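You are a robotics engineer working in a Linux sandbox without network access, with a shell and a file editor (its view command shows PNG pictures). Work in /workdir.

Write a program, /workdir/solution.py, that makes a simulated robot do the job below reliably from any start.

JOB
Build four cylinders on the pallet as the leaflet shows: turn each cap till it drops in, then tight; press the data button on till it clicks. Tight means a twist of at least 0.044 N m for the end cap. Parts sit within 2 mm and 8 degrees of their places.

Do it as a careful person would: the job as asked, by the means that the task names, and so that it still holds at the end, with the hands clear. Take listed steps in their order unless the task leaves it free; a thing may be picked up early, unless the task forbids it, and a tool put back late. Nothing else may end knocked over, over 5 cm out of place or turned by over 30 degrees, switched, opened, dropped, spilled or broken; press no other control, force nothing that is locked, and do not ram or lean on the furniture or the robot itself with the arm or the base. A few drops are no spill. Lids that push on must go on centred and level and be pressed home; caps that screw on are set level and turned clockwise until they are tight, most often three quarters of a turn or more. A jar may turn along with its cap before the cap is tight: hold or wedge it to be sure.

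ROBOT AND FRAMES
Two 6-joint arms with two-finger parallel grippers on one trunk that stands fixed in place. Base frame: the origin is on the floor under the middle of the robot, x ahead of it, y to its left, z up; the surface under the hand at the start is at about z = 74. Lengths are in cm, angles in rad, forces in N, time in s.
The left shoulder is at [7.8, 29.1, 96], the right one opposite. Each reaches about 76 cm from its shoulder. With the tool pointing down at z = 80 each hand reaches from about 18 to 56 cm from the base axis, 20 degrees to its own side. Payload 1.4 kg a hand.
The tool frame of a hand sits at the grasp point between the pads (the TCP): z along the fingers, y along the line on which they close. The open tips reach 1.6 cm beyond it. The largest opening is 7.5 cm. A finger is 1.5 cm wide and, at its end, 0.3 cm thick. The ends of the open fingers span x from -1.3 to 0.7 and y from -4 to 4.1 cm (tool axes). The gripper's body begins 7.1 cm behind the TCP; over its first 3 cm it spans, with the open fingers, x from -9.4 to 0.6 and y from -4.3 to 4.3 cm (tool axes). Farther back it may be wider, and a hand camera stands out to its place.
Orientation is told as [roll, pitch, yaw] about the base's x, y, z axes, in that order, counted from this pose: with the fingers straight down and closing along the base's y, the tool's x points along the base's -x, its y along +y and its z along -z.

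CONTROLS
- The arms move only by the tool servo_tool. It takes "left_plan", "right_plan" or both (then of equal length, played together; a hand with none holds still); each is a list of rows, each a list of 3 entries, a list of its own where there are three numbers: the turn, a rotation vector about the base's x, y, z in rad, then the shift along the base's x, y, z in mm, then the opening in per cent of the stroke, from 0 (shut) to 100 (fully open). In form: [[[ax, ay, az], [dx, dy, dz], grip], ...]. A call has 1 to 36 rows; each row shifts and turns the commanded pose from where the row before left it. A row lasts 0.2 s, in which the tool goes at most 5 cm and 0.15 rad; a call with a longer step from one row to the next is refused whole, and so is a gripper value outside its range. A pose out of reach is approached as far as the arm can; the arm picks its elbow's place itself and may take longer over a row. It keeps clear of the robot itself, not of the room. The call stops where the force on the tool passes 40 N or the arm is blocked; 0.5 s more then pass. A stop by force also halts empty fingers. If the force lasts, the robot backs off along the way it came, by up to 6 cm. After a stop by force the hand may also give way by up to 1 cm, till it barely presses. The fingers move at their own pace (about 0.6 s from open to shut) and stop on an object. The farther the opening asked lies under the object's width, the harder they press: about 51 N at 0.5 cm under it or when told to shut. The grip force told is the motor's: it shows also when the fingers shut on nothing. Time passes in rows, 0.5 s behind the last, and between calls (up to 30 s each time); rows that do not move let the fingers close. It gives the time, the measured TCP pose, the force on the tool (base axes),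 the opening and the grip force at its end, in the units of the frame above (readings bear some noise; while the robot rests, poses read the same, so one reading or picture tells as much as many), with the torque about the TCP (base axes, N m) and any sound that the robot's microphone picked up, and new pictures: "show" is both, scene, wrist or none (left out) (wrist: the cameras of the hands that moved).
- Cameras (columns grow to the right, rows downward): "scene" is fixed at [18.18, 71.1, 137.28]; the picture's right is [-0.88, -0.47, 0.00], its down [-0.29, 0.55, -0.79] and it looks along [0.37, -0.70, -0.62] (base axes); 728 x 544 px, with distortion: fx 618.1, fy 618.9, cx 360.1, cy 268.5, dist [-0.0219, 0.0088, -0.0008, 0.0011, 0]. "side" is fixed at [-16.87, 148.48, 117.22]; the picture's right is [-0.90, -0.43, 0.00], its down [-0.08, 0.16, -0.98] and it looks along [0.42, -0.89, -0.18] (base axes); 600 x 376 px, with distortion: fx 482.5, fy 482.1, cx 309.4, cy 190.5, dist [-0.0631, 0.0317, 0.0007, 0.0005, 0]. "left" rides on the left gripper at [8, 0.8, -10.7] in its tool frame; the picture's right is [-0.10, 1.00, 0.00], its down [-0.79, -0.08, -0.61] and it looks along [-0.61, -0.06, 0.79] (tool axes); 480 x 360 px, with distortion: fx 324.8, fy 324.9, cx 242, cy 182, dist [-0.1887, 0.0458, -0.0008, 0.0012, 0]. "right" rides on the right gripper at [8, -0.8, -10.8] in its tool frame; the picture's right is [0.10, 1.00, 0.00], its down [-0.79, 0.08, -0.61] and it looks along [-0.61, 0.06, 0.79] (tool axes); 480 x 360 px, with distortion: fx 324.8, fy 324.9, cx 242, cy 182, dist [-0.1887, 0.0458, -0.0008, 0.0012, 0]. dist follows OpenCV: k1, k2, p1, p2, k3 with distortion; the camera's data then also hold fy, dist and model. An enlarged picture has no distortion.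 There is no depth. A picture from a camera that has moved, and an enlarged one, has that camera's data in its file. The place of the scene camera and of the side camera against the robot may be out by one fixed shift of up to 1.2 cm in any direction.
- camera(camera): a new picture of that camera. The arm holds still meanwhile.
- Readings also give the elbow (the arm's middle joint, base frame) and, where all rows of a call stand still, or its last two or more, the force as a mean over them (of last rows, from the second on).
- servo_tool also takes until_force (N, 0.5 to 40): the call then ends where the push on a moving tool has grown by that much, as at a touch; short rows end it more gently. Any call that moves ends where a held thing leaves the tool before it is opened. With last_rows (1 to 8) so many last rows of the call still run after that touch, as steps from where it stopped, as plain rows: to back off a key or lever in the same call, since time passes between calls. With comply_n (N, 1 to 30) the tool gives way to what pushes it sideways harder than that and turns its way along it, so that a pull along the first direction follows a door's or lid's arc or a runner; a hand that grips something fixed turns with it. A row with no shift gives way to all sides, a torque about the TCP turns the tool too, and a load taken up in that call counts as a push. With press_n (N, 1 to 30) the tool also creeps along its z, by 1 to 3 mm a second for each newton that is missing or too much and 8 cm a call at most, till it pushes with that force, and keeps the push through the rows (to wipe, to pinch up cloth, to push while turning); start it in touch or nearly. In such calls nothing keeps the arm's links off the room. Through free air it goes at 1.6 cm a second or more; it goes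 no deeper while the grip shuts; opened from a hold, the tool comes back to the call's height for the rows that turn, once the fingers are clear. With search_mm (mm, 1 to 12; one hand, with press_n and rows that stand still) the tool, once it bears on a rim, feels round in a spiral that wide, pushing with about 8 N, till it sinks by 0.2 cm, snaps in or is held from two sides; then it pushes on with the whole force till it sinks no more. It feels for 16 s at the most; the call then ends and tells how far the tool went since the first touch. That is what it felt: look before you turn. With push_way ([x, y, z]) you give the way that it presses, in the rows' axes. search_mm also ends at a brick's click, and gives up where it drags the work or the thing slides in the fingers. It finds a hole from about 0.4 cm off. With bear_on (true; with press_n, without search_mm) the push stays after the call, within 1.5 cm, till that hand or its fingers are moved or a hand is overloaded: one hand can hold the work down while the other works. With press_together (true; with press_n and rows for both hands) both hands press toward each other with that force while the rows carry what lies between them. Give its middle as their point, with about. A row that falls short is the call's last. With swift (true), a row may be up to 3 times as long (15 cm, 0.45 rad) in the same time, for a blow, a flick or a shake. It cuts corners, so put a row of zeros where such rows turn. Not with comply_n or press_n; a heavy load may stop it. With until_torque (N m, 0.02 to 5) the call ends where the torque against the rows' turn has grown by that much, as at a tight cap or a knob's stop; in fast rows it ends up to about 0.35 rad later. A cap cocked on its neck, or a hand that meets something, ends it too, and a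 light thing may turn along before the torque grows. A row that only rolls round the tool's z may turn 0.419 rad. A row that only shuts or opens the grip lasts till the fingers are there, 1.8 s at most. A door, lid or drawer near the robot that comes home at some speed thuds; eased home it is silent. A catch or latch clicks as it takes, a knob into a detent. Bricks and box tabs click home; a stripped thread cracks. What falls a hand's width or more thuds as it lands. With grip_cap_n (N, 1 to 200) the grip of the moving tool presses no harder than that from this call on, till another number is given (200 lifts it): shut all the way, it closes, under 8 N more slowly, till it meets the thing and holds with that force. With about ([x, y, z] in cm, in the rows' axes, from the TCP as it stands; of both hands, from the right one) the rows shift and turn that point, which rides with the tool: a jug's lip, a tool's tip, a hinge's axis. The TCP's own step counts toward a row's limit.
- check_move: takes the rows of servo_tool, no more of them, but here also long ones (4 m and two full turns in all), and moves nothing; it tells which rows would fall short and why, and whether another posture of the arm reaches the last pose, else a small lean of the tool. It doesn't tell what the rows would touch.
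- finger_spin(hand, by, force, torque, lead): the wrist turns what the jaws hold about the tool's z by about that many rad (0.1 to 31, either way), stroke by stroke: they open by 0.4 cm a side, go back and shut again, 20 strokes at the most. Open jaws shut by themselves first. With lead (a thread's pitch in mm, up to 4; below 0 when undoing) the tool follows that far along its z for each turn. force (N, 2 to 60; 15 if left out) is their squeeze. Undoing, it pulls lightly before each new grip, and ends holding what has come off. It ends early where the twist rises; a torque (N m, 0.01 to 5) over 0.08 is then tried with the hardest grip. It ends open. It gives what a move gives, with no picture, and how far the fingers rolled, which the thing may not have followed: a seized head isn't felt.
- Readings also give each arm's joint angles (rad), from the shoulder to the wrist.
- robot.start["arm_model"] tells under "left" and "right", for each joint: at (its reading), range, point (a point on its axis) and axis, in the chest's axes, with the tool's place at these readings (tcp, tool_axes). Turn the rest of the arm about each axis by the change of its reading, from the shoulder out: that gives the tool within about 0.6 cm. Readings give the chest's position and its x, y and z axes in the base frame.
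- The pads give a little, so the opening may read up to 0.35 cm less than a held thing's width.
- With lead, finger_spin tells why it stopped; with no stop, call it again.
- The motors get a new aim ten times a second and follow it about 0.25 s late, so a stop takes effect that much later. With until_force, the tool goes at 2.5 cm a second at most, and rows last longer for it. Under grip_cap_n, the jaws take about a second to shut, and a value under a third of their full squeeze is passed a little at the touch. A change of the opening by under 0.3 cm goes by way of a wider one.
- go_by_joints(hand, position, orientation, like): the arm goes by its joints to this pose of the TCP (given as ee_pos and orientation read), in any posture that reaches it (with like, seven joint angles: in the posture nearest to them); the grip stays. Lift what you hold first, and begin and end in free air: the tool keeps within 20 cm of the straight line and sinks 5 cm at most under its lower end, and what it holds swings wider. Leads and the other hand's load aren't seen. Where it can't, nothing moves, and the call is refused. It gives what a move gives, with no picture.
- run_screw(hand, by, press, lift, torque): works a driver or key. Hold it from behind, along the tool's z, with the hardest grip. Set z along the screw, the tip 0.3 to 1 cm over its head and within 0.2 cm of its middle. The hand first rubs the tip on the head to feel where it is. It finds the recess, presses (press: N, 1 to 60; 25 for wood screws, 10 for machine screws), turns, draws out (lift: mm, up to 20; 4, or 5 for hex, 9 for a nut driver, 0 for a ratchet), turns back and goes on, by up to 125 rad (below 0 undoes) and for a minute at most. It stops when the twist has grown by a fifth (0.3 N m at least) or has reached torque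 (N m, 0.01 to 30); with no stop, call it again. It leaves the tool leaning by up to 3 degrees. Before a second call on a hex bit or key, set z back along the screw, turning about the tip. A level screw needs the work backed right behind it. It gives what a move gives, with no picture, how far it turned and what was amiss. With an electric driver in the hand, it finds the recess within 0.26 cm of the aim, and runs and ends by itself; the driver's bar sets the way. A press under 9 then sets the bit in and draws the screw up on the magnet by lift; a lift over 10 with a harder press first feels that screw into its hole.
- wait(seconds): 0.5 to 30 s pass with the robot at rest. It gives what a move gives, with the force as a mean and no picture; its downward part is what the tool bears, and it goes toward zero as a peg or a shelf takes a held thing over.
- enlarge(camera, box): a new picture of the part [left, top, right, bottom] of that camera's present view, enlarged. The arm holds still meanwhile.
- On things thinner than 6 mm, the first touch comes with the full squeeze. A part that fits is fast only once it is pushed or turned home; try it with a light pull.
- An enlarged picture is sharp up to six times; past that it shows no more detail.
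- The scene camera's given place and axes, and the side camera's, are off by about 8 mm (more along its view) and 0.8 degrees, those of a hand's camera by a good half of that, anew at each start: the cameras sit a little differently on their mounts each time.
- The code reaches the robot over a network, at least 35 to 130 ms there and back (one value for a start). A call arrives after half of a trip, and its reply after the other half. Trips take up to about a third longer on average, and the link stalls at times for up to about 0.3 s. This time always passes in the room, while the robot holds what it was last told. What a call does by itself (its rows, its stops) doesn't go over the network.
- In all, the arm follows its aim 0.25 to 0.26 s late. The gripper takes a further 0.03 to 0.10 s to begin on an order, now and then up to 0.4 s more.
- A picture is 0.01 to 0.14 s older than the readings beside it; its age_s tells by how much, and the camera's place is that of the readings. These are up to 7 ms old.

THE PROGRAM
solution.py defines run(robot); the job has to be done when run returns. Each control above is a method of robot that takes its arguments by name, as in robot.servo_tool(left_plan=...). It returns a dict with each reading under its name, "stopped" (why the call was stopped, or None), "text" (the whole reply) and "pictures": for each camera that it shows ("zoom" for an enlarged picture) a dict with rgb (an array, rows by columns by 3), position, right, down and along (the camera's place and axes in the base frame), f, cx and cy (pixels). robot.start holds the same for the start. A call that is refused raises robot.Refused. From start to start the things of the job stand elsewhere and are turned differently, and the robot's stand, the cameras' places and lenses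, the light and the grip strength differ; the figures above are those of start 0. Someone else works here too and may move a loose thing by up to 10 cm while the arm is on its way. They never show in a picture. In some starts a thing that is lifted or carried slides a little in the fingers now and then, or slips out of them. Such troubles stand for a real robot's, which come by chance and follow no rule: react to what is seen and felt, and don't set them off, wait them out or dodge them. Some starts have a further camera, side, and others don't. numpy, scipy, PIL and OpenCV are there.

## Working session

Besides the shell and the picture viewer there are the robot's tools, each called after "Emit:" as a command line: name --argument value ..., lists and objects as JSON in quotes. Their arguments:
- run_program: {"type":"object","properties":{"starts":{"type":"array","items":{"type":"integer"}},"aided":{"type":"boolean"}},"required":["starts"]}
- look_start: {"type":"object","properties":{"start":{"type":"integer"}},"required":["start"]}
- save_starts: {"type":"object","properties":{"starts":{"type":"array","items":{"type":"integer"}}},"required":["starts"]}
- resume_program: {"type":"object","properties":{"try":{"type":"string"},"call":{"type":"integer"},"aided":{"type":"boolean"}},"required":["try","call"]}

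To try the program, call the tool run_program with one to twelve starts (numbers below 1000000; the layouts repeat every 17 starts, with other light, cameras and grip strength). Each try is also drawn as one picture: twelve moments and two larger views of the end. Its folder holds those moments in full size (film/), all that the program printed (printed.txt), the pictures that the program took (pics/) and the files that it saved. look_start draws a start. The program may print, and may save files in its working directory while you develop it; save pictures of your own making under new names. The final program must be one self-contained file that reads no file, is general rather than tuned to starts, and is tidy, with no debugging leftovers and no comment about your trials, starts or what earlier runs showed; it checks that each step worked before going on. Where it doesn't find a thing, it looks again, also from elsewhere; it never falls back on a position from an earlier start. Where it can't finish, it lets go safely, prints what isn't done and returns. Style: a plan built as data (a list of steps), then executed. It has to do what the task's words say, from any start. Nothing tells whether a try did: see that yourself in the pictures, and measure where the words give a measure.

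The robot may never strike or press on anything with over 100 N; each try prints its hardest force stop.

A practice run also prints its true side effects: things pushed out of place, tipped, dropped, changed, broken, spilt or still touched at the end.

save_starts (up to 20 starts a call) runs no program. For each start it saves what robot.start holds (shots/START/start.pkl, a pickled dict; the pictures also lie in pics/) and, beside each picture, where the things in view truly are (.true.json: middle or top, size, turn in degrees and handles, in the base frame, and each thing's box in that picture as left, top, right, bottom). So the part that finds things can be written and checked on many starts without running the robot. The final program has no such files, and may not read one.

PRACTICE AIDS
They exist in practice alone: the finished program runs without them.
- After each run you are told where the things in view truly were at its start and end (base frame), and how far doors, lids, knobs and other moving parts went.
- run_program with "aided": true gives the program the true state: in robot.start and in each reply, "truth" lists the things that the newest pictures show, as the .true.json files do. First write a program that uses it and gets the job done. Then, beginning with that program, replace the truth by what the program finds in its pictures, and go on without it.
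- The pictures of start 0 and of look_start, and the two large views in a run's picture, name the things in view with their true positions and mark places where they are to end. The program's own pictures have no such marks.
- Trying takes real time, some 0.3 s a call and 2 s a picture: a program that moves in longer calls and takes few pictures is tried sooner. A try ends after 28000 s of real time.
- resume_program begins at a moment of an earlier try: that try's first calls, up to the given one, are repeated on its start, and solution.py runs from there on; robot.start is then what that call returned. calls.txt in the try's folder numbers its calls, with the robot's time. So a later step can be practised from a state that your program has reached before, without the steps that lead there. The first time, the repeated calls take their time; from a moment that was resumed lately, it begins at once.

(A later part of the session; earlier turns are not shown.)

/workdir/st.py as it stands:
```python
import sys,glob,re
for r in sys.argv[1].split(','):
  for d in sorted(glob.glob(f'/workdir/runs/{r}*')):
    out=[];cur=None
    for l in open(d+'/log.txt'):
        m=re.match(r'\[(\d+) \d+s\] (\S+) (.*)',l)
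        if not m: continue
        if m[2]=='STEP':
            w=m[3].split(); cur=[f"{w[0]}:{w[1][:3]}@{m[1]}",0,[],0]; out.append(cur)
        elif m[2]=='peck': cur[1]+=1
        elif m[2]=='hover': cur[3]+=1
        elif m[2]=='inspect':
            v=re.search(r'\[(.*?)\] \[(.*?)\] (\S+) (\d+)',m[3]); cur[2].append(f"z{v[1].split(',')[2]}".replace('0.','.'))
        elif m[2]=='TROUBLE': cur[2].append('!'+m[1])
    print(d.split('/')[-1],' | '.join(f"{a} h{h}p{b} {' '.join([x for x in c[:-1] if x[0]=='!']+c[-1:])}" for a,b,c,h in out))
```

Emit:
run_program --starts '[52,54,57,59,62,65,78,70,64,67,72,60]' --aided true

```text
start 52: the program ran to its end; ended at 1887 s after 1952 calls; force stops 0; side effects: none; picture: runs/044_start52/film.png
truly, at the start (base frame, cm): workpiece pallet middle [38.8, 2.5, 76.4], turned 180.0 degrees; wide-bore barrel middle [59.3, 31.4, 75.2], turned 114.0 degrees; large piston middle [27.4, 3.2, 75.1], turned -11.0 degrees; coil spring middle [41.3, -16.9, 74.8], turned -116.0 degrees; narrow-bore barrel middle [49.9, -1.1, 75.2], turned -154.0 degrees; small piston middle [31.2, 21.0, 75.1], turned -62.0 degrees; coil spring middle [24.6, 10.5, 74.8], turned -156.0 degrees; wide-bore barrel middle [39.2, 24.8, 75.2], turned 6.0 degrees; large piston middle [35.5, 16.1, 75.1], turned -171.0 degrees; coil spring middle [52.3, -24.5, 74.8], turned -53.0 degrees; narrow-bore barrel middle [31.3, 35.1, 75.2], turned 41.0 degrees; small piston middle [48.7, 14.5, 75.1], turned -66.0 degrees; coil spring middle [24.4, -4.3, 74.8], turned -3.0 degrees; end cap middle [41.7, -29.7, 74.4], turned 56.0 degrees; end cap middle [25.6, -10.3, 74.4], turned 16.0 degrees; end cap middle [27.9, -26.3, 74.4], turned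 64.0 degrees
truly, at the end (base frame, cm): workpiece pallet middle [38.8, 2.5, 76.4], turned -180.0 degrees; wide-bore barrel middle [35.5, -3.1, 78.7], turned 62.0 degrees; large piston middle [35.6, -3.1, 78.8], turned -29.0 degrees; coil spring middle [42.1, -3.0, 79.0], turned -166.0 degrees; narrow-bore barrel middle [42.2, -3.0, 78.7], turned -132.0 degrees; small piston middle [35.5, 8.0, 78.8], turned -84.0 degrees; coil spring middle [35.6, 8.0, 79.0], turned -118.0 degrees; wide-bore barrel middle [42.2, 8.0, 78.7], turned -63.0 degrees; large piston middle [42.1, 8.0, 78.8], turned 132.0 degrees; coil spring middle [35.6, -3.1, 79.0], turned -91.0 degrees; narrow-bore barrel middle [35.5, 8.0, 78.7], turned 60.0 degrees; small piston middle [42.2, -3.1, 78.8], turned -115.0 degrees; coil spring middle [42.0, 8.0, 79.0], turned -19.0 degrees; end cap middle [35.5, 8.0, 80.0], turned 175.0 degrees; end cap middle [35.4, -3.2, 80.4], turned -90.0 degrees; end cap middle [42.2, -3.0, 80.0], turned -20.0 degrees
end cap at pocket 1: the end cap is not seen on its place
end cap at pocket 1: the end cap is not where it was seen
end cap at pocket 1: the end cap could not be held over its place
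[1952 1887s] real 2226.93 cpu 382.02

start 54: the program ran to its end; ended at 1300 s after 1129 calls; force stops 0; side effects: none; picture: runs/044_start54/film.png
truly, at the start (base frame, cm): workpiece pallet middle [41.6, -3.3, 76.4], turned 178.0 degrees; wide-bore barrel middle [58.8, 15.9, 75.2], turned 78.0 degrees; large piston middle [35.5, 22.7, 75.1], turned 34.0 degrees; coil spring middle [60.4, -14.9, 74.8], turned -24.0 degrees; narrow-bore barrel middle [52.6, 14.1, 75.2], turned -174.0 degrees; small piston middle [31.6, -5.0, 75.1], turned -169.0 degrees; coil spring middle [34.4, -39.0, 74.8], turned -102.0 degrees; wide-bore barrel middle [40.7, 20.9, 75.2], turned 95.0 degrees; large piston middle [32.0, -11.5, 75.1], turned 103.0 degrees; coil spring middle [56.0, -15.0, 74.8], turned 88.0 degrees; narrow-bore barrel middle [39.2, 11.4, 75.2], turned -78.0 degrees; small piston middle [32.9, 18.4, 75.1], turned -133.0 degrees; coil spring middle [28.1, -19.0, 74.8], turned -149.0 degrees; end cap middle [54.8, 0.3, 74.4], turned 7.0 degrees; end cap middle [48.5, -26.1, 74.4], turned -100.0 degrees; end cap middle [36.3, -19.4, 74.4], turned -170.0 degrees
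truly, at the end (base frame, cm): workpiece pallet middle [41.6, -3.3, 76.4], turned 178.0 degrees; wide-bore barrel middle [38.2, -8.7, 78.7], turned 15.0 degrees; large piston middle [45.2, 2.1, 78.8], turned 22.0 degrees; coil spring middle [38.5, 2.5, 79.0], turned 8.0 degrees; narrow-bore barrel middle [38.5, 2.4, 78.7], turned 142.0 degrees; small piston middle [44.8, -8.9, 78.8], turned 153.0 degrees; coil spring middle [38.3, -8.7, 79.0], turned -47.0 degrees; wide-bore barrel middle [45.2, 2.1, 78.7], turned 85.0 degrees; large piston middle [38.2, -8.8, 78.8], turned 63.0 degrees; coil spring middle [45.2, 2.2, 79.0], turned 119.0 degrees; narrow-bore barrel middle [44.8, -8.9, 78.7], turned -111.0 degrees; small piston middle [38.5, 2.4, 78.8], turned -158.0 degrees; coil spring middle [44.8, -9.0, 79.0], turned 174.0 degrees; end cap middle [45.2, 2.1, 80.0], turned -36.0 degrees; end cap middle [38.5, 2.4, 80.0], turned -99.0 degrees; end cap middle [44.8, -8.9, 80.0], turned 130.0 degrees
[1129 1300s] real 1401.68 cpu 166.87

start 57: the program ran to its end; ended at 1162 s after 988 calls; force stops 0; side effects: none; picture: runs/044_start57/film.png
truly, at the start (base frame, cm): workpiece pallet middle [42.9, -1.1, 76.4], turned -177.0 degrees; wide-bore barrel middle [29.9, 6.3, 75.2], turned 125.0 degrees; large piston middle [49.7, 24.1, 75.1], turned 159.0 degrees; coil spring middle [58.4, -2.9, 74.8], turned -20.0 degrees; narrow-bore barrel middle [54.6, -8.4, 75.2], turned -178.0 degrees; small piston middle [60.0, -9.2, 75.1], turned 94.0 degrees; coil spring middle [24.0, -12.7, 74.8], turned -72.0 degrees; wide-bore barrel middle [40.9, 20.5, 75.2], turned -52.0 degrees; large piston middle [59.0, 22.9, 75.1], turned -37.0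 degrees; coil spring middle [34.2, -27.7, 74.8], turned 108.0 degrees; narrow-bore barrel middle [46.9, -24.3, 75.2], turned -18.0 degrees; small piston middle [51.2, 19.3, 75.1], turned 86.0 degrees; coil spring middle [50.4, -13.7, 74.8], turned 49.0 degrees; end cap middle [54.6, -23.6, 74.4], turned -80.0 degrees; end cap middle [29.0, -30.1, 74.4], turned 111.0 degrees; end cap middle [63.3, -23.0, 74.4], turned -2.0 degrees
truly, at the end (base frame, cm): workpiece pallet middle [42.8, -1.1, 76.4], turned -178.0 degrees; wide-bore barrel middle [39.8, -6.8, 78.7], turned 88.0 degrees; large piston middle [39.8, -6.9, 78.8], turned 100.0 degrees; coil spring middle [39.3, 4.3, 79.0], turned -20.0 degrees; narrow-bore barrel middle [39.3, 4.3, 78.7], turned 178.0 degrees; small piston middle [46.4, -6.5, 78.8], turned 92.0 degrees; coil spring middle [46.1, 4.5, 79.0], turned -48.0 degrees; wide-bore barrel middle [46.0, 4.5, 78.7], turned -57.0 degrees; large piston middle [46.0, 4.5, 78.8], turned -72.0 degrees; coil spring middle [46.4, -6.5, 79.0], turned 122.0 degrees; narrow-bore barrel middle [46.4, -6.5, 78.7], turned 0.0 degrees; small piston middle [39.3, 4.3, 78.8], turned 37.0 degrees; coil spring middle [39.8, -6.8, 79.0], turned 65.0 degrees; end cap middle [39.3, 4.3, 80.0], turned -43.0 degrees; end cap middle [39.8, -6.8, 80.0], turned 103.0 degrees; end cap middle [46.0, 4.5, 80.0], turned 47.0 degrees
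wide-bore barrel at pocket 1: the wide-bore barrel is not where it was seen
[988 1162s] real 1303.08 cpu 163.1

start 59: the program ran to its end; ended at 1634 s after 1417 calls; force stops 0; side effects: none; picture: runs/044_start59/film.png
truly, at the start (base frame, cm): workpiece pallet middle [38.8, -2.5, 76.4], turned 180.0 degrees; wide-bore barrel middle [52.1, 2.4, 75.2], turned 167.0 degrees; large piston middle [22.3, 15.6, 75.1], turned 166.0 degrees; coil spring middle [40.7, -24.0, 74.8], turned -121.0 degrees; narrow-bore barrel middle [50.2, 13.0, 75.2], turned -164.0 degrees; small piston middle [32.8, 23.5, 75.1], turned 50.0 degrees; coil spring middle [21.9, -21.1, 74.8], turned 165.0 degrees; wide-bore barrel middle [36.8, -17.6, 75.2], turned 87.0 degrees; large piston middle [22.5, 2.4, 75.1], turned 87.0 degrees; coil spring middle [36.7, -22.9, 74.8], turned 78.0 degrees; narrow-bore barrel middle [51.5, -7.6, 75.2], turned -66.0 degrees; small piston middle [35.2, 16.3, 75.1], turned 149.0 degrees; coil spring middle [53.3, -13.0, 74.8], turned -95.0 degrees; end cap middle [24.3, -14.3, 74.4], turned 105.0 degrees; end cap middle [47.7, -17.9, 74.4], turned 67.0 degrees; end cap middle [34.4, 11.0, 74.4], turned 110.0 degrees
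truly, at the end (base frame, cm): workpiece pallet middle [37.7, -2.8, 76.4], turned -180.0 degrees; wide-bore barrel middle [41.1, 2.7, 78.7], turned 152.0 degrees; large piston middle [41.1, 2.7, 78.8], turned -150.0 degrees; coil spring middle [41.1, -8.4, 79.0], turned -126.0 degrees; narrow-bore barrel middle [34.4, 2.6, 78.7], turned 159.0 degrees; small piston middle [34.5, 2.7, 78.8], turned 18.0 degrees; coil spring middle [34.7, -8.5, 79.0], turned 137.0 degrees; wide-bore barrel middle [34.5, -8.4, 78.7], turned 88.0 degrees; large piston middle [34.5, -8.4, 78.8], turned 102.0 degrees; narrow-bore barrel middle [41.1, -8.4, 78.7], turned -129.0 degrees; small piston middle [41.1, -8.4, 78.8], turned 98.0 degrees; coil spring middle [34.5, 2.6, 79.0], turned -57.0 degrees; end cap middle [41.1, 2.7, 80.0], turned 152.0 degrees; end cap middle [41.1, -8.4, 80.0], turned 7.0 degrees; end cap middle [34.4, 2.6, 80.0], turned 39.0 degrees; end cap middle [34.5, -8.4, 80.0], turned 74.0 degrees
wide-bore barrel at pocket 1: the wide-bore barrel is not where it was seen
wide-bore barrel at pocket 1: the wide-bore barrel would not go in
end cap at pocket 2: no way was found to carry the end cap
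[1417 1634s] real 1775.61 cpu 245.25

start 62: the program ran to its end; ended at 1141 s after 1069 calls; force stops 0; side effects: none; picture: runs/044_start62/film.png
truly, at the start (base frame, cm): workpiece pallet middle [46.2, 12.3, 76.4], turned 167.0 degrees; wide-bore barrel middle [47.4, 28.9, 75.2], turned 33.0 degrees; large piston middle [41.3, 30.1, 75.1], turned -80.0 degrees; coil spring middle [34.2, 19.6, 74.8], turned 91.0 degrees; narrow-bore barrel middle [41.4, 36.4, 75.2], turned -11.0 degrees; small piston middle [33.8, 7.6, 75.1], turned 125.0 degrees; coil spring middle [25.9, -4.1, 74.8], turned -161.0 degrees; wide-bore barrel middle [34.2, 2.6, 75.2], turned -102.0 degrees; large piston middle [32.7, 24.9, 75.1], turned -27.0 degrees; coil spring middle [24.9, -16.4, 74.8], turned -96.0 degrees; narrow-bore barrel middle [56.2, 26.6, 75.2], turned 155.0 degrees; small piston middle [55.2, 32.3, 75.1], turned 49.0 degrees; coil spring middle [28.4, 3.0, 74.8], turned 48.0 degrees; end cap middle [28.8, -9.7, 74.4], turned 147.0 degrees; end cap middle [36.1, -11.4, 74.4], turned -54.0 degrees; end cap middle [41.0, -20.1, 74.4], turned -22.0 degrees
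truly, at the end (base frame, cm): workpiece pallet middle [46.2, 12.3, 76.4], turned 167.0 degrees; wide-bore barrel middle [50.8, 16.9, 78.7], turned 14.0 degrees; large piston middle [50.8, 16.9, 78.8], turned -101.0 degrees; coil spring middle [44.3, 18.5, 79.0], turned 51.0 degrees; narrow-bore barrel middle [44.3, 18.5, 78.7], turned -72.0 degrees; small piston middle [44.4, 18.5, 78.8], turned 105.0 degrees; coil spring middle [50.9, 16.8, 79.0], turned -126.0 degrees; wide-bore barrel middle [41.8, 7.7, 78.7], turned -89.0 degrees; large piston middle [41.8, 7.7, 78.8], turned -62.0 degrees; coil spring middle [48.3, 6.1, 79.0], turned -63.0 degrees; narrow-bore barrel middle [48.3, 6.1, 78.7], turned 123.0 degrees; small piston middle [48.3, 6.1, 78.8], turned 11.0 degrees; coil spring middle [41.9, 7.8, 79.0], turned 57.0 degrees; end cap middle [44.3, 18.5, 80.0], turned 152.0 degrees; end cap middle [50.8, 16.9, 80.0], turned -114.0 degrees; end cap middle [48.3, 6.1, 80.0], turned 19.0 degrees
[1069 1141s] real 1344.38 cpu 157.4

start 65: the program ran to its end; ended at 1165 s after 996 calls; force stops 0; side effects: none; picture: runs/044_start65/film.png
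truly, at the start (base frame, cm): workpiece pallet middle [50.4, 21.9, 76.4], turned 178.0 degrees; wide-bore barrel middle [66.1, 9.3, 75.2], turned 46.0 degrees; large piston middle [60.2, 41.2, 75.1], turned -88.0 degrees; coil spring middle [28.3, -0.7, 74.8], turned -99.0 degrees; narrow-bore barrel middle [39.8, 33.0, 75.2], turned -107.0 degrees; small piston middle [38.6, 42.4, 75.1], turned 140.0 degrees; coil spring middle [28.3, -9.0, 74.8], turned -107.0 degrees; wide-bore barrel middle [63.8, 27.5, 75.2], turned -67.0 degrees; large piston middle [60.0, 18.3, 75.1], turned 173.0 degrees; coil spring middle [33.5, -19.6, 74.8], turned 166.0 degrees; narrow-bore barrel middle [32.3, 31.8, 75.2], turned -21.0 degrees; small piston middle [47.4, 8.9, 75.1], turned -97.0 degrees; coil spring middle [40.2, 3.0, 74.8], turned 164.0 degrees; end cap middle [34.5, -3.0, 74.4], turned -8.0 degrees; end cap middle [54.6, 7.3, 74.4], turned 136.0 degrees; end cap middle [51.3, -4.1, 74.4], turned 19.0 degrees
truly, at the end (base frame, cm): workpiece pallet middle [50.4, 21.9, 76.4], turned 178.0 degrees; wide-bore barrel middle [47.0, 16.4, 78.7], turned 28.0 degrees; large piston middle [53.9, 27.3, 78.8], turned -118.0 degrees; coil spring middle [47.1, 16.4, 79.0], turned -61.0 degrees; narrow-bore barrel middle [53.7, 16.3, 78.7], turned -136.0 degrees; small piston middle [53.6, 16.3, 78.8], turned 103.0 degrees; coil spring middle [47.3, 27.6, 79.0], turned -51.0 degrees; wide-bore barrel middle [53.9, 27.3, 78.7], turned -83.0 degrees; large piston middle [47.0, 16.4, 78.8], turned -151.0 degrees; coil spring middle [53.7, 16.4, 79.0], turned 141.0 degrees; narrow-bore barrel middle [47.3, 27.5, 78.7], turned -27.0 degrees; small piston middle [47.3, 27.5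, 78.8], turned -75.0 degrees; coil spring middle [54.0, 27.3, 79.0], turned -176.0 degrees; end cap middle [47.3, 27.5, 80.0], turned -25.0 degrees; end cap middle [47.0, 16.4, 80.0], turned 22.0 degrees; end cap middle [53.9, 27.3, 80.0], turned 37.0 degrees
[996 1165s] real 1298.15 cpu 148.58

start 78: the program ran to its end; ended at 1100 s after 977 calls; force stops 0; side effects: none; picture: runs/044_start78/film.png
truly, at the start (base frame, cm): workpiece pallet middle [38.5, -1.0, 76.4], turned -171.0 degrees; wide-bore barrel middle [27.2, 20.6, 75.2], turned 83.0 degrees; large piston middle [26.9, 3.5, 75.1], turned -82.0 degrees; coil spring middle [33.3, 21.9, 74.8], turned -148.0 degrees; narrow-bore barrel middle [55.7, 32.5, 75.2], turned -136.0 degrees; small piston middle [27.4, 27.2, 75.1], turned -106.0 degrees; coil spring middle [38.9, -20.7, 74.8], turned 157.0 degrees; wide-bore barrel middle [38.5, 23.5, 75.2], turned 92.0 degrees; large piston middle [59.6, 24.6, 75.1], turned 85.0 degrees; coil spring middle [22.0, -3.1, 74.8], turned -136.0 degrees; narrow-bore barrel middle [46.0, 20.1, 75.2], turned 87.0 degrees; small piston middle [29.3, 37.6, 75.1], turned 67.0 degrees; coil spring middle [18.9, 1.0, 74.8], turned 156.0 degrees; end cap middle [43.4, -33.2, 74.4], turned 91.0 degrees; end cap middle [51.7, -21.4, 74.4], turned -100.0 degrees; end cap middle [49.9, 2.9, 74.4], turned -15.0 degrees
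truly, at the end (base frame, cm): workpiece pallet middle [38.5, -1.1, 76.4], turned -171.0 degrees; wide-bore barrel middle [40.9, 4.9, 78.7], turned 60.0 degrees; large piston middle [36.2, -7.0, 78.8], turned -112.0 degrees; coil spring middle [34.4, 3.8, 79.0], turned 159.0 degrees; narrow-bore barrel middle [42.7, -6.0, 78.7], turned 165.0 degrees; small piston middle [34.4, 3.9, 78.8], turned -141.0 degrees; coil spring middle [42.7, -6.0, 79.0], turned 163.0 degrees; wide-bore barrel middle [36.2, -7.0, 78.7], turned 46.0 degrees; large piston middle [41.0, 4.9, 78.8], turned 34.0 degrees; coil spring middle [41.0, 4.8, 79.0], turned -120.0 degrees; narrow-bore barrel middle [34.4, 3.8, 78.7], turned 18.0 degrees; small piston middle [42.7, -6.0, 78.8], turned -38.0 degrees; coil spring middle [36.1, -7.1, 79.0], turned 131.0 degrees; end cap middle [36.2, -7.0, 80.0], turned 49.0 degrees; end cap middle [42.7, -6.0, 80.0], turned -81.0 degrees; end cap middle [34.4, 3.8, 80.0], turned -83.0 degrees
[977 1100s] real 1279.5 cpu 162.91

start 70: the program ran to its end; ended at 1520 s after 1177 calls; force stops 0; side effects: none; picture: runs/044_start70/film.png
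truly, at the start (base frame, cm): workpiece pallet middle [58.0, -9.3, 76.4], turned -174.0 degrees; wide-bore barrel middle [41.8, 6.0, 75.2], turned 60.0 degrees; large piston middle [39.9, -16.7, 75.1], turned -110.0 degrees; coil spring middle [52.4, 10.7, 74.8], turned 158.0 degrees; narrow-bore barrel middle [64.7, 23.3, 75.2], turned 112.0 degrees; small piston middle [46.1, -24.4, 75.1], turned 18.0 degrees; coil spring middle [54.4, -32.6, 74.8], turned 121.0 degrees; wide-bore barrel middle [52.1, 18.6, 75.2], turned 149.0 degrees; large piston middle [33.0, -19.5, 75.1], turned 27.0 degrees; coil spring middle [37.3, -32.6, 74.8], turned 11.0 degrees; narrow-bore barrel middle [34.9, 17.3, 75.2], turned 93.0 degrees; small piston middle [53.3, 6.3, 75.1], turned 170.0 degrees; coil spring middle [33.8, -11.3, 74.8], turned -152.0 degrees; end cap middle [44.1, -30.3, 74.4], turned 0.0 degrees; end cap middle [53.6, -38.9, 74.4], turned 6.0 degrees; end cap middle [41.0, -37.9, 74.4], turned -123.0 degrees
truly, at the end (base frame, cm): workpiece pallet middle [58.0, -9.3, 76.4], turned -174.0 degrees; wide-bore barrel middle [55.3, -15.1, 78.7], turned 21.0 degrees; large piston middle [55.3, -15.0, 78.8], turned -126.0 degrees; coil spring middle [60.9, -3.4, 79.0], turned 84.0 degrees; narrow-bore barrel middle [61.9, -14.4, 78.7], turned 39.0 degrees; small piston middle [54.2, -4.0, 78.8], turned 27.0 degrees; coil spring middle [55.3, -15.0, 79.0], turned 145.0 degrees; wide-bore barrel middle [60.7, -3.5, 78.7], turned 67.0 degrees; large piston middle [60.8, -3.5, 78.8], turned -17.0 degrees; coil spring middle [54.3, -4.0, 79.0], turned 31.0 degrees; narrow-bore barrel middle [54.2, -4.0, 78.7], turned 53.0 degrees; small piston middle [61.9,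 -14.4, 78.8], turned 108.0 degrees; coil spring middle [61.9, -14.4, 79.0], turned 173.0 degrees; end cap middle [55.3, -15.1, 80.0], turned 6.0 degrees; end cap middle [61.9, -14.4, 80.0], turned -67.0 degrees; end cap middle [60.7, -3.5, 80.0], turned -176.0 degrees
[1177 1520s] real 1556.54 cpu 182.18

start 64: the program ran to its end; ended at 1373 s after 1225 calls; force stops 0; side effects: none; picture: runs/044_start64/film.png
truly, at the start (base frame, cm): workpiece pallet middle [52.6, 6.5, 76.4], turned -96.0 degrees; wide-bore barrel middle [33.1, 26.9, 75.2], turned -96.0 degrees; large piston middle [39.4, 13.3, 75.1], turned 176.0 degrees; coil spring middle [31.3, 9.8, 74.8], turned -155.0 degrees; narrow-bore barrel middle [64.0, 23.3, 75.2], turned 106.0 degrees; small piston middle [38.9, 19.4, 75.1], turned 98.0 degrees; coil spring middle [38.3, 9.3, 74.8], turned 18.0 degrees; wide-bore barrel middle [50.7, -8.7, 75.2], turned -14.0 degrees; large piston middle [32.0, 18.4, 75.1], turned 116.0 degrees; coil spring middle [59.6, -16.9, 74.8], turned -31.0 degrees; narrow-bore barrel middle [50.1, 29.8, 75.2], turned 0.0 degrees; small piston middle [45.0, 22.4, 75.1], turned -172.0 degrees; coil spring middle [28.1, -20.9, 74.8], turned 0.0 degrees; end cap middle [43.6, -8.7, 74.4], turned -97.0 degrees; end cap middle [64.8, -16.2, 74.4], turned -96.0 degrees; end cap middle [58.6, -8.2, 74.4], turned 43.0 degrees
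truly, at the end (base frame, cm): workpiece pallet middle [52.7, 6.5, 76.4], turned -96.0 degrees; wide-bore barrel middle [47.6, 10.3, 78.7], turned -121.0 degrees; large piston middle [57.9, 2.6, 78.8], turned 161.0 degrees; coil spring middle [47.5, 10.5, 79.0], turned -147.0 degrees; narrow-bore barrel middle [58.6, 9.2, 78.7], turned 88.0 degrees; small piston middle [58.5, 9.2, 78.8], turned 87.0 degrees; coil spring middle [58.6, 9.2, 79.0], turned 24.0 degrees; wide-bore barrel middle [57.9, 2.6, 78.7], turned -14.0 degrees; large piston middle [47.6, 10.4, 78.8], turned 101.0 degrees; coil spring middle [46.9, 3.8, 79.0], turned -5.0 degrees; narrow-bore barrel middle [46.8, 3.8, 78.7], turned -49.0 degrees; small piston middle [46.8, 3.9, 78.8], turned 152.0 degrees; coil spring middle [57.9, 2.5, 79.0], turned 15.0 degrees; end cap middle [47.6, 10.3, 80.0], turned -110.0 degrees; end cap middle [57.9, 2.6, 80.0], turned 101.0 degrees; end cap middle [46.8, 3.8, 80.0], turned 52.0 degrees
[1225 1373s] real 1566.34 cpu 196.04

start 67: the program ran to its end; ended at 1291 s after 1201 calls; force stops 0; side effects: none; picture: runs/044_start67/film.png
truly, at the start (base frame, cm): workpiece pallet middle [48.8, -7.5, 76.4], turned 180.0 degrees; wide-bore barrel middle [62.8, 28.2, 75.2], turned -100.0 degrees; large piston middle [30.3, -1.2, 75.1], turned 15.0 degrees; coil spring middle [47.7, -19.4, 74.8], turned -164.0 degrees; narrow-bore barrel middle [39.6, 19.7, 75.2], turned 177.0 degrees; small piston middle [62.5, -18.6, 75.1], turned 15.0 degrees; coil spring middle [43.0, 5.3, 74.8], turned 27.0 degrees; wide-bore barrel middle [56.9, 17.4, 75.2], turned -136.0 degrees; large piston middle [33.1, 16.7, 75.1], turned 90.0 degrees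; coil spring middle [34.6, -15.4, 74.8], turned -142.0 degrees; narrow-bore barrel middle [53.5, 6.4, 75.2], turned 166.0 degrees; small piston middle [29.2, 20.6, 75.1], turned 157.0 degrees; coil spring middle [38.8, -35.5, 74.8], turned -63.0 degrees; end cap middle [53.9, -37.4, 74.4], turned -125.0 degrees; end cap middle [72.0, -31.4, 74.4], turned 46.0 degrees; end cap middle [58.7, -7.2, 74.4], turned 2.0 degrees
truly, at the end (base frame, cm): workpiece pallet middle [48.8, -7.5, 76.4], turned 180.0 degrees; wide-bore barrel middle [45.5, -13.0, 78.7], turned -162.0 degrees; large piston middle [45.5, -13.0, 78.8], turned -31.0 degrees; coil spring middle [52.3, -2.0, 79.0], turned -155.0 degrees; narrow-bore barrel middle [52.1, -13.0, 78.7], turned 130.0 degrees; small piston middle [52.2, -13.0, 78.8], turned 13.0 degrees; coil spring middle [52.2, -13.0, 79.0], turned -6.0 degrees; wide-bore barrel middle [52.2, -1.9, 78.7], turned -166.0 degrees; large piston middle [52.2, -1.9, 78.8], turned 55.0 degrees; coil spring middle [45.6, -1.9, 79.0], turned -147.0 degrees; narrow-bore barrel middle [45.6, -1.9, 78.7], turned 113.0 degrees; small piston middle [45.6, -1.9, 78.8], turned 139.0 degrees; coil spring middle [45.3, -13.0, 79.0], turned -83.0 degrees; end cap middle [45.5, -13.0, 80.0], turned -167.0 degrees; end cap middle [52.1, -13.0, 80.0], turned 27.0 degrees; end cap middle [52.2, -1.9, 80.0], turned -47.0 degrees
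[1201 1291s] real 1492.38 cpu 185.37

start 72: the program ran to its end; ended at 1478 s after 1168 calls; force stops 0; side effects: none; picture: runs/044_start72/film.png
truly, at the start (base frame, cm): workpiece pallet middle [53.7, 7.3, 76.4], turned 96.0 degrees; wide-bore barrel middle [46.2, 18.3, 75.2], turned 16.0 degrees; large piston middle [40.5, 17.9, 75.1], turned 114.0 degrees; coil spring middle [40.4, -30.3, 74.8], turned -169.0 degrees; narrow-bore barrel middle [31.2, 6.9, 75.2], turned 90.0 degrees; small piston middle [36.8, 26.8, 75.1], turned -71.0 degrees; coil spring middle [55.9, -17.3, 74.8], turned 38.0 degrees; wide-bore barrel middle [51.3, 25.6, 75.2], turned -87.0 degrees; large piston middle [39.7, -4.1, 75.1], turned -122.0 degrees; coil spring middle [29.8, 20.5, 74.8], turned -135.0 degrees; narrow-bore barrel middle [68.4, 27.1, 75.2], turned -157.0 degrees; small piston middle [59.7, 19.7, 75.1], turned 64.0 degrees; coil spring middle [48.1, -5.0, 74.8], turned -3.0 degrees; end cap middle [33.2, -28.1, 74.4], turned 121.0 degrees; end cap middle [37.4, -19.0, 74.4], turned -149.0 degrees; end cap middle [33.6, -3.5, 74.4], turned -107.0 degrees
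truly, at the end (base frame, cm): workpiece pallet middle [53.7, 7.3, 76.4], turned 95.0 degrees; wide-bore barrel middle [47.9, 10.0, 78.7], turned -13.0 degrees; large piston middle [59.6, 4.4, 78.8], turned 86.0 degrees; coil spring middle [59.7, 4.3, 79.0], turned 160.0 degrees; narrow-bore barrel middle [48.6, 3.5, 78.7], turned 92.0 degrees; small piston middle [48.5, 3.5, 78.8], turned -108.0 degrees; coil spring middle [48.5, 3.5, 79.0], turned 54.0 degrees; wide-bore barrel middle [59.6, 4.5, 78.7], turned -136.0 degrees; large piston middle [47.9, 9.9, 78.8], turned -104.0 degrees; coil spring middle [47.9, 9.8, 79.0], turned -128.0 degrees; narrow-bore barrel middle [58.9, 11.2, 78.7], turned 171.0 degrees; coil spring middle [59.0, 11.2, 79.0], turned 3.0 degrees; end cap middle [59.6, 4.5, 80.0], turned -28.0 degrees; end cap middle [58.9, 11.2, 80.0], turned -179.0 degrees; end cap middle [47.9, 10.0, 80.0], turned -118.0 degrees; end cap middle [48.6, 3.5, 80.0], turned 73.0 degrees
[1168 1478s] real 1523.61 cpu 165.06

start 60: the program ran to its end; ended at 1113 s after 932 calls; force stops 0; side effects: none; picture: runs/044_start60/film.png
truly, at the start (base frame, cm): workpiece pallet middle [34.6, 1.5, 76.4], turned 2.0 degrees; wide-bore barrel middle [37.9, 26.3, 75.2], turned 56.0 degrees; large piston middle [28.4, 19.0, 75.1], turned 149.0 degrees; coil spring middle [23.4, -20.6, 74.8], turned -116.0 degrees; narrow-bore barrel middle [35.4, 18.0, 75.2], turned 169.0 degrees; small piston middle [43.8, 10.6, 75.1], turned 83.0 degrees; coil spring middle [49.7, -5.7, 74.8], turned -9.0 degrees; wide-bore barrel middle [55.1, 24.2, 75.2], turned 78.0 degrees; large piston middle [54.8, 7.8, 75.1], turned -77.0 degrees; coil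 spring middle [40.3, -27.1, 74.8], turned -78.0 degrees; narrow-bore barrel middle [44.4, 19.5, 75.2], turned 81.0 degrees; small piston middle [23.5, 17.3, 75.1], turned 146.0 degrees; coil spring middle [48.0, -25.3, 74.8], turned 140.0 degrees; end cap middle [38.9, -32.9, 74.4], turned 28.0 degrees; end cap middle [28.7, -13.6, 74.4], turned 57.0 degrees; end cap middle [40.9, -17.8, 74.4], turned -72.0 degrees
truly, at the end (base frame, cm): workpiece pallet middle [34.5, 1.5, 76.4], turned 1.0 degrees; wide-bore barrel middle [37.8, 7.0, 78.7], turned 51.0 degrees; large piston middle [37.7, 7.0, 78.8], turned 154.0 degrees; coil spring middle [31.2, 7.0, 79.0], turned -92.0 degrees; narrow-bore barrel middle [38.0, -4.0, 78.7], turned 136.0 degrees; small piston middle [31.1, 7.0, 78.8], turned 119.0 degrees; coil spring middle [37.8, 7.2, 79.0], turned 36.0 degrees; wide-bore barrel middle [31.4, -4.1, 78.7], turned 14.0 degrees; large piston middle [31.4, -4.1, 78.8], turned -122.0 degrees; coil spring middle [38.1, -4.0, 79.0], turned -51.0 degrees; narrow-bore barrel middle [31.2, 7.0, 78.7], turned 32.0 degrees; small piston middle [38.1, -3.9, 78.8], turned 106.0 degrees; coil spring middle [31.6, -4.2, 79.0], turned 177.0 degrees; end cap middle [31.4, -4.1, 80.0], turned 7.0 degrees; end cap middle [38.0, -4.0, 80.0], turned 23.0 degrees; end cap middle [31.2, 7.0, 80.0], turned -83.0 degrees
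[932 1113s] real 1219.92 cpu 147.96
```

```bash
cd /workdir && python3 st.py 044 2>&1 | tail -120
```

```text
044_start52 0:fin@0 h0p0  | 1:dat@79 h6p1 z.11 | 2:dat@136 h0p0 z-.03 | 3:wid@147 h2p1 z.11 | 4:nar@175 h12p4 z.02 | 5:nar@242 h5p2 z.06 | 6:wid@282 h8p2 z.1 | 7:lar@328 h11p5 z.13 | 8:sma@394 h10p4 z.11 | 9:sma@454 h5p2 z.13 | 10:lar@492 h11p3 z.13 | 11:spr@555 h4p1 z.39 | 12:spr@589 h33p10 z.23 | 13:spr@738 h3p1 z.21 | 14:spr@769 h4p1 z.49 | 15:end@804 h27p0 !876 !1003 !1234 z-.01 | 16:end@1534 h0p0 z-.11 | 17:end@1565 h9p0 z-.02 | 18:end@1655 h0p0 z-.03 | 19:end@1686 h9p0 z-.05 | 20:end@1804 h0p0 z-.13 | 21:end@1835 h3p0 z-.01 | 22:end@1926 h0p0 z.04
044_start54 0:fin@0 h0p0  | 1:dat@52 h5p1 z.01 | 2:dat@90 h0p0 z.03 | 3:wid@101 h2p1 z.08 | 4:nar@129 h3p1 z.1 | 5:nar@164 h6p2 z.02 | 6:wid@212 h6p2 z.13 | 7:lar@256 h9p4 z-.0 | 8:sma@312 h8p2 z.14 | 9:sma@363 h9p4 z.11 | 10:lar@421 h5p2 z.11 | 11:spr@463 h5p1 z.21 | 12:spr@502 h5p3 z.28 | 13:spr@544 h5p2 z.19 | 14:spr@582 h2p1 z.42 | 15:end@624 h10p0 z-.02 | 16:end@752 h0p0 z.01 | 17:end@783 h7p0 z.06 | 18:end@862 h0p0 z-.05 | 19:end@893 h5p0 z-.0 | 20:end@955 h0p0 z-.12 | 21:end@986 h8p0 z-.13 | 22:end@1092 h0p0 z-.11
044_start57 0:fin@0 h0p0  | 1:dat@94 h2p1 z.12 | 2:dat@119 h0p0 z.01 | 3:wid@130 h20p8 !138 z.1 | 4:nar@248 h2p1 z.06 | 5:nar@277 h7p3 z.05 | 6:wid@326 h11p5 z.09 | 7:lar@392 h5p1 z.04 | 8:sma@431 h2p1 z.07 | 9:sma@460 h2p1 z.05 | 10:lar@490 h2p1 z.06 | 11:spr@517 h2p1 z.37 | 12:spr@542 h4p1 z.17 | 13:spr@577 h5p2 z.17 | 14:spr@632 h2p1 z.31 | 15:end@661 h3p0 z-.03 | 16:end@710 h0p0 z-.15 | 17:end@742 h3p0 z.05 | 18:end@804 h0p0 z-.06 | 19:end@835 h3p0 z.06 | 20:end@877 h0p0 z-.13 | 21:end@908 h3p0 z.06 | 22:end@951 h0p0 z-.06
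044_start59 0:fin@0 h0p0  | 1:dat@102 h1p1 z.16 | 2:dat@130 h0p0 z.03 | 3:wid@141 h30p13 !150 !297 z.1 | 4:nar@347 h4p2 z.0 | 5:nar@389 h2p1 z.12 | 6:wid@420 h2p1 z.04 | 7:lar@450 h4p2 z.11 | 8:sma@487 h1p1 z.1 | 9:sma@518 h3p1 z.12 | 10:lar@547 h30p11 z.16 | 11:spr@692 h11p2 z.31 | 12:spr@750 h17p8 z.17 | 13:spr@847 h4p1 z.11 | 14:spr@882 h3p1 z.33 | 15:end@928 h4p0 z-.02 | 16:end@978 h0p0 z-.02 | 17:end@1018 h8p0 z-.02 | 18:end@1090 h0p0 z.0 | 19:end@1159 h7p0 z-.02 | 20:end@1223 h0p0 z-.09 | 21:end@1245 h7p0 !1249 z.06 | 22:end@1362 h0p0 z-.03
044_start60 0:fin@0 h0p0  | 1:dat@78 h5p1 z-.04 | 2:dat@112 h0p0 z.01 | 3:wid@123 h2p1 z.05 | 4:nar@148 h2p1 z.12 | 5:nar@173 h1p1 z.06 | 6:wid@197 h1p1 z.09 | 7:lar@219 h3p1 z.03 | 8:sma@247 h3p1 z.11 | 9:sma@282 h4p3 z.1 | 10:lar@322 h2p1 z.05 | 11:spr@349 h3p1 z.22 | 12:spr@383 h3p2 z.2 | 13:spr@414 h8p4 z.13 | 14:spr@471 h2p1 z.29 | 15:end@499 h6p0 z.0 | 16:end@614 h0p0 z-.05 | 17:end@645 h4p0 z-.0 | 18:end@709 h0p0 z-.1 | 19:end@741 h6p0 z.01 | 20:end@833 h0p0 z-.14 | 21:end@864 h1p0 z.02 | 22:end@904 h0p0 z-.1
044_start62 0:fin@0 h0p0  | 1:dat@73 h4p1 z.15 | 2:dat@105 h0p0 z.02 | 3:wid@127 h1p1 z.06 | 4:nar@150 h6p2 z.07 | 5:nar@191 h5p1 z.06 | 6:wid@234 h11p4 z.16 | 7:lar@295 h10p3 z.13 | 8:sma@350 h2p1 z.11 | 9:sma@378 h6p3 z.1 | 10:lar@421 h12p6 z.19 | 11:spr@491 h4p1 z.42 | 12:spr@522 h2p1 z.23 | 13:spr@549 h5p1 z.17 | 14:spr@583 h3p1 z.53 | 15:end@611 h10p0 z.01 | 16:end@712 h0p0 z-.07 | 17:end@743 h7p0 z.0 | 18:end@862 h0p0 z-.0 | 19:end@894 h4p0 z.01 | 20:end@938 h0p0 z-.08 | 21:end@969 h4p0 z.01 | 22:end@1029 h0p0 z-.09
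044_start64 0:fin@0 h0p0  | 1:dat@170 h8p2 z.13 | 2:dat@219 h0p0 z.03 | 3:wid@230 h3p1 z.08 | 4:nar@262 h2p1 z.03 | 5:nar@291 h2p1 z.13 | 6:wid@316 h3p1 z.02 | 7:lar@348 h12p5 z.12 | 8:sma@418 h1p1 z.07 | 9:sma@440 h3p2 z.12 | 10:lar@471 h3p1 z.05 | 11:spr@500 h6p2 z.36 | 12:spr@541 h11p3 z.18 | 13:spr@599 h13p4 z.18 | 14:spr@673 h3p1 z.12 | 15:end@705 h4p0 z-.06 | 16:end@767 h0p0 z-.0 | 17:end@789 h4p0 z.02 | 18:end@858 h0p0 z-.03 | 19:end@888 h2p0 z.12 | 20:end@931 h0p0 z-.05 | 21:end@962 h20p0 z.0 | 22:end@1179 h0p0 z.01
044_start65 0:fin@0 h0p0  | 1:dat@90 h2p1 z.12 | 2:dat@116 h0p0 z.02 | 3:wid@127 h3p2 z.06 | 4:nar@162 h2p1 z.07 | 5:nar@187 h3p2 z.09 | 6:wid@220 h6p3 z.13 | 7:lar@278 h3p1 z.12 | 8:sma@311 h1p1 z.13 | 9:sma@334 h5p3 z.17 | 10:lar@375 h2p1 z.11 | 11:spr@408 h2p1 z.3 | 12:spr@435 h3p1 z.2 | 13:spr@484 h7p2 z.24 | 14:spr@527 h1p1 z.55 | 15:end@549 h3p0 z-.03 | 16:end@595 h0p0 z.02 | 17:end@636 h5p0 z.0 | 18:end@703 h0p0 z-.02 | 19:end@735 h7p0 z.02 | 20:end@814 h0p0 z-.09 | 21:end@836 h14p0 z.08 | 22:end@968 h0p0 z-.08
044_start67 0:fin@0 h0p0  | 1:dat@133 h6p1 z.03 | 2:dat@173 h0p0 z.02 | 3:wid@184 h4p1 z.06 | 4:nar@220 h5p1 z.0 | 5:nar@255 h7p4 z.02 | 6:wid@308 h3p1 z.07 | 7:lar@358 h9p3 z.11 | 8:sma@410 h3p1 z.11 | 9:sma@440 h8p3 z.12 | 10:lar@490 h6p2 z.14 | 11:spr@531 h2p1 z.3 | 12:spr@556 h35p11 z.18 | 13:spr@711 h4p1 z.28 | 14:spr@742 h5p1 z.37 | 15:end@776 h10p0 z-.01 | 16:end@883 h0p0 z-.06 | 17:end@914 h9p0 z.04 | 18:end@1002 h0p0 z-.07 | 19:end@1033 h2p0 z-.02 | 20:end@1058 h0p0 z-.07 | 21:end@1089 h9p0 z.04 | 22:end@1173 h0p0 z-.08
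044_start70 0:fin@0 h0p0  | 1:dat@87 h2p1 z.16 | 2:dat@118 h0p0 z.04 | 3:wid@129 h17p5 z.05 | 4:nar@230 h7p3 z.07 | 5:nar@296 h7p2 z.08 | 6:wid@342 h5p2 z.1 | 7:lar@383 h1p1 z.09 | 8:sma@406 h6p2 z.05 | 9:sma@467 h1p1 z.11 | 10:lar@492 h1p1 z.04 | 11:spr@515 h5p1 z.15 | 12:spr@572 h4p1 z.16 | 13:spr@607 h7p2 z.13 | 14:spr@655 h2p1 z.24 | 15:end@687 h6p0 z.03 | 16:end@762 h0p0 z.01 | 17:end@816 h9p0 z.0 | 18:end@920 h0p0 z-.03 | 19:end@943 h18p0 z-.0 | 20:end@1053 h0p0 z-.02 | 21:end@1085 h5p0 z.07 | 22:end@1139 h0p0 z-.02
044_start72 0:fin@0 h0p0  | 1:dat@73 h1p1 z.13 | 2:dat@98 h0p0 z.01 | 3:wid@109 h5p3 z.07 | 4:nar@152 h10p2 z.07 | 5:nar@204 h16p5 z.05 | 6:wid@301 h2p1 z.07 | 7:lar@327 h1p1 z.08 | 8:sma@351 h2p1 z.1 | 9:sma@377 h6p2 z.1 | 10:lar@421 h10p6 z.18 | 11:spr@486 h3p1 z.19 | 12:spr@535 h2p1 z.12 | 13:spr@561 h6p2 z.11 | 14:spr@605 h1p1 z.41 | 15:end@627 h12p0 z.05 | 16:end@794 h0p0 z.0 | 17:end@855 h3p0 z-.02 | 18:end@899 h0p0 z-.04 | 19:end@930 h14p0 z.19 | 20:end@1030 h0p0 z-.03 | 21:end@1061 h6p0 z-.05 | 22:end@1130 h0p0 z-.01
044_start78 0:fin@0 h0p0  | 1:dat@115 h2p1 z.01 | 2:dat@140 h0p0 z-.0 | 3:wid@151 h5p2 z.08 | 4:nar@189 h3p2 z.01 | 5:nar@221 h4p1 z.0 | 6:wid@255 h3p1 z.11 | 7:lar@286 h1p1 z.07 | 8:sma@310 h5p1 z.13 | 9:sma@344 h5p1 z.11 | 10:lar@379 h20p5 z.11 | 11:spr@471 h3p1 z.45 | 12:spr@505 h3p1 z.28 | 13:spr@534 h2p1 z.17 | 14:spr@567 h2p1 z.48 | 15:end@610 h5p0 z.05 | 16:end@675 h0p0 z-.13 | 17:end@706 h3p0 z-.06 | 18:end@753 h0p0 z-.03 | 19:end@784 h2p0 z-.02 | 20:end@812 h0p0 z-.13 | 21:end@843 h9p0 z-.09 | 22:end@949 h0p0 z-.16
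```

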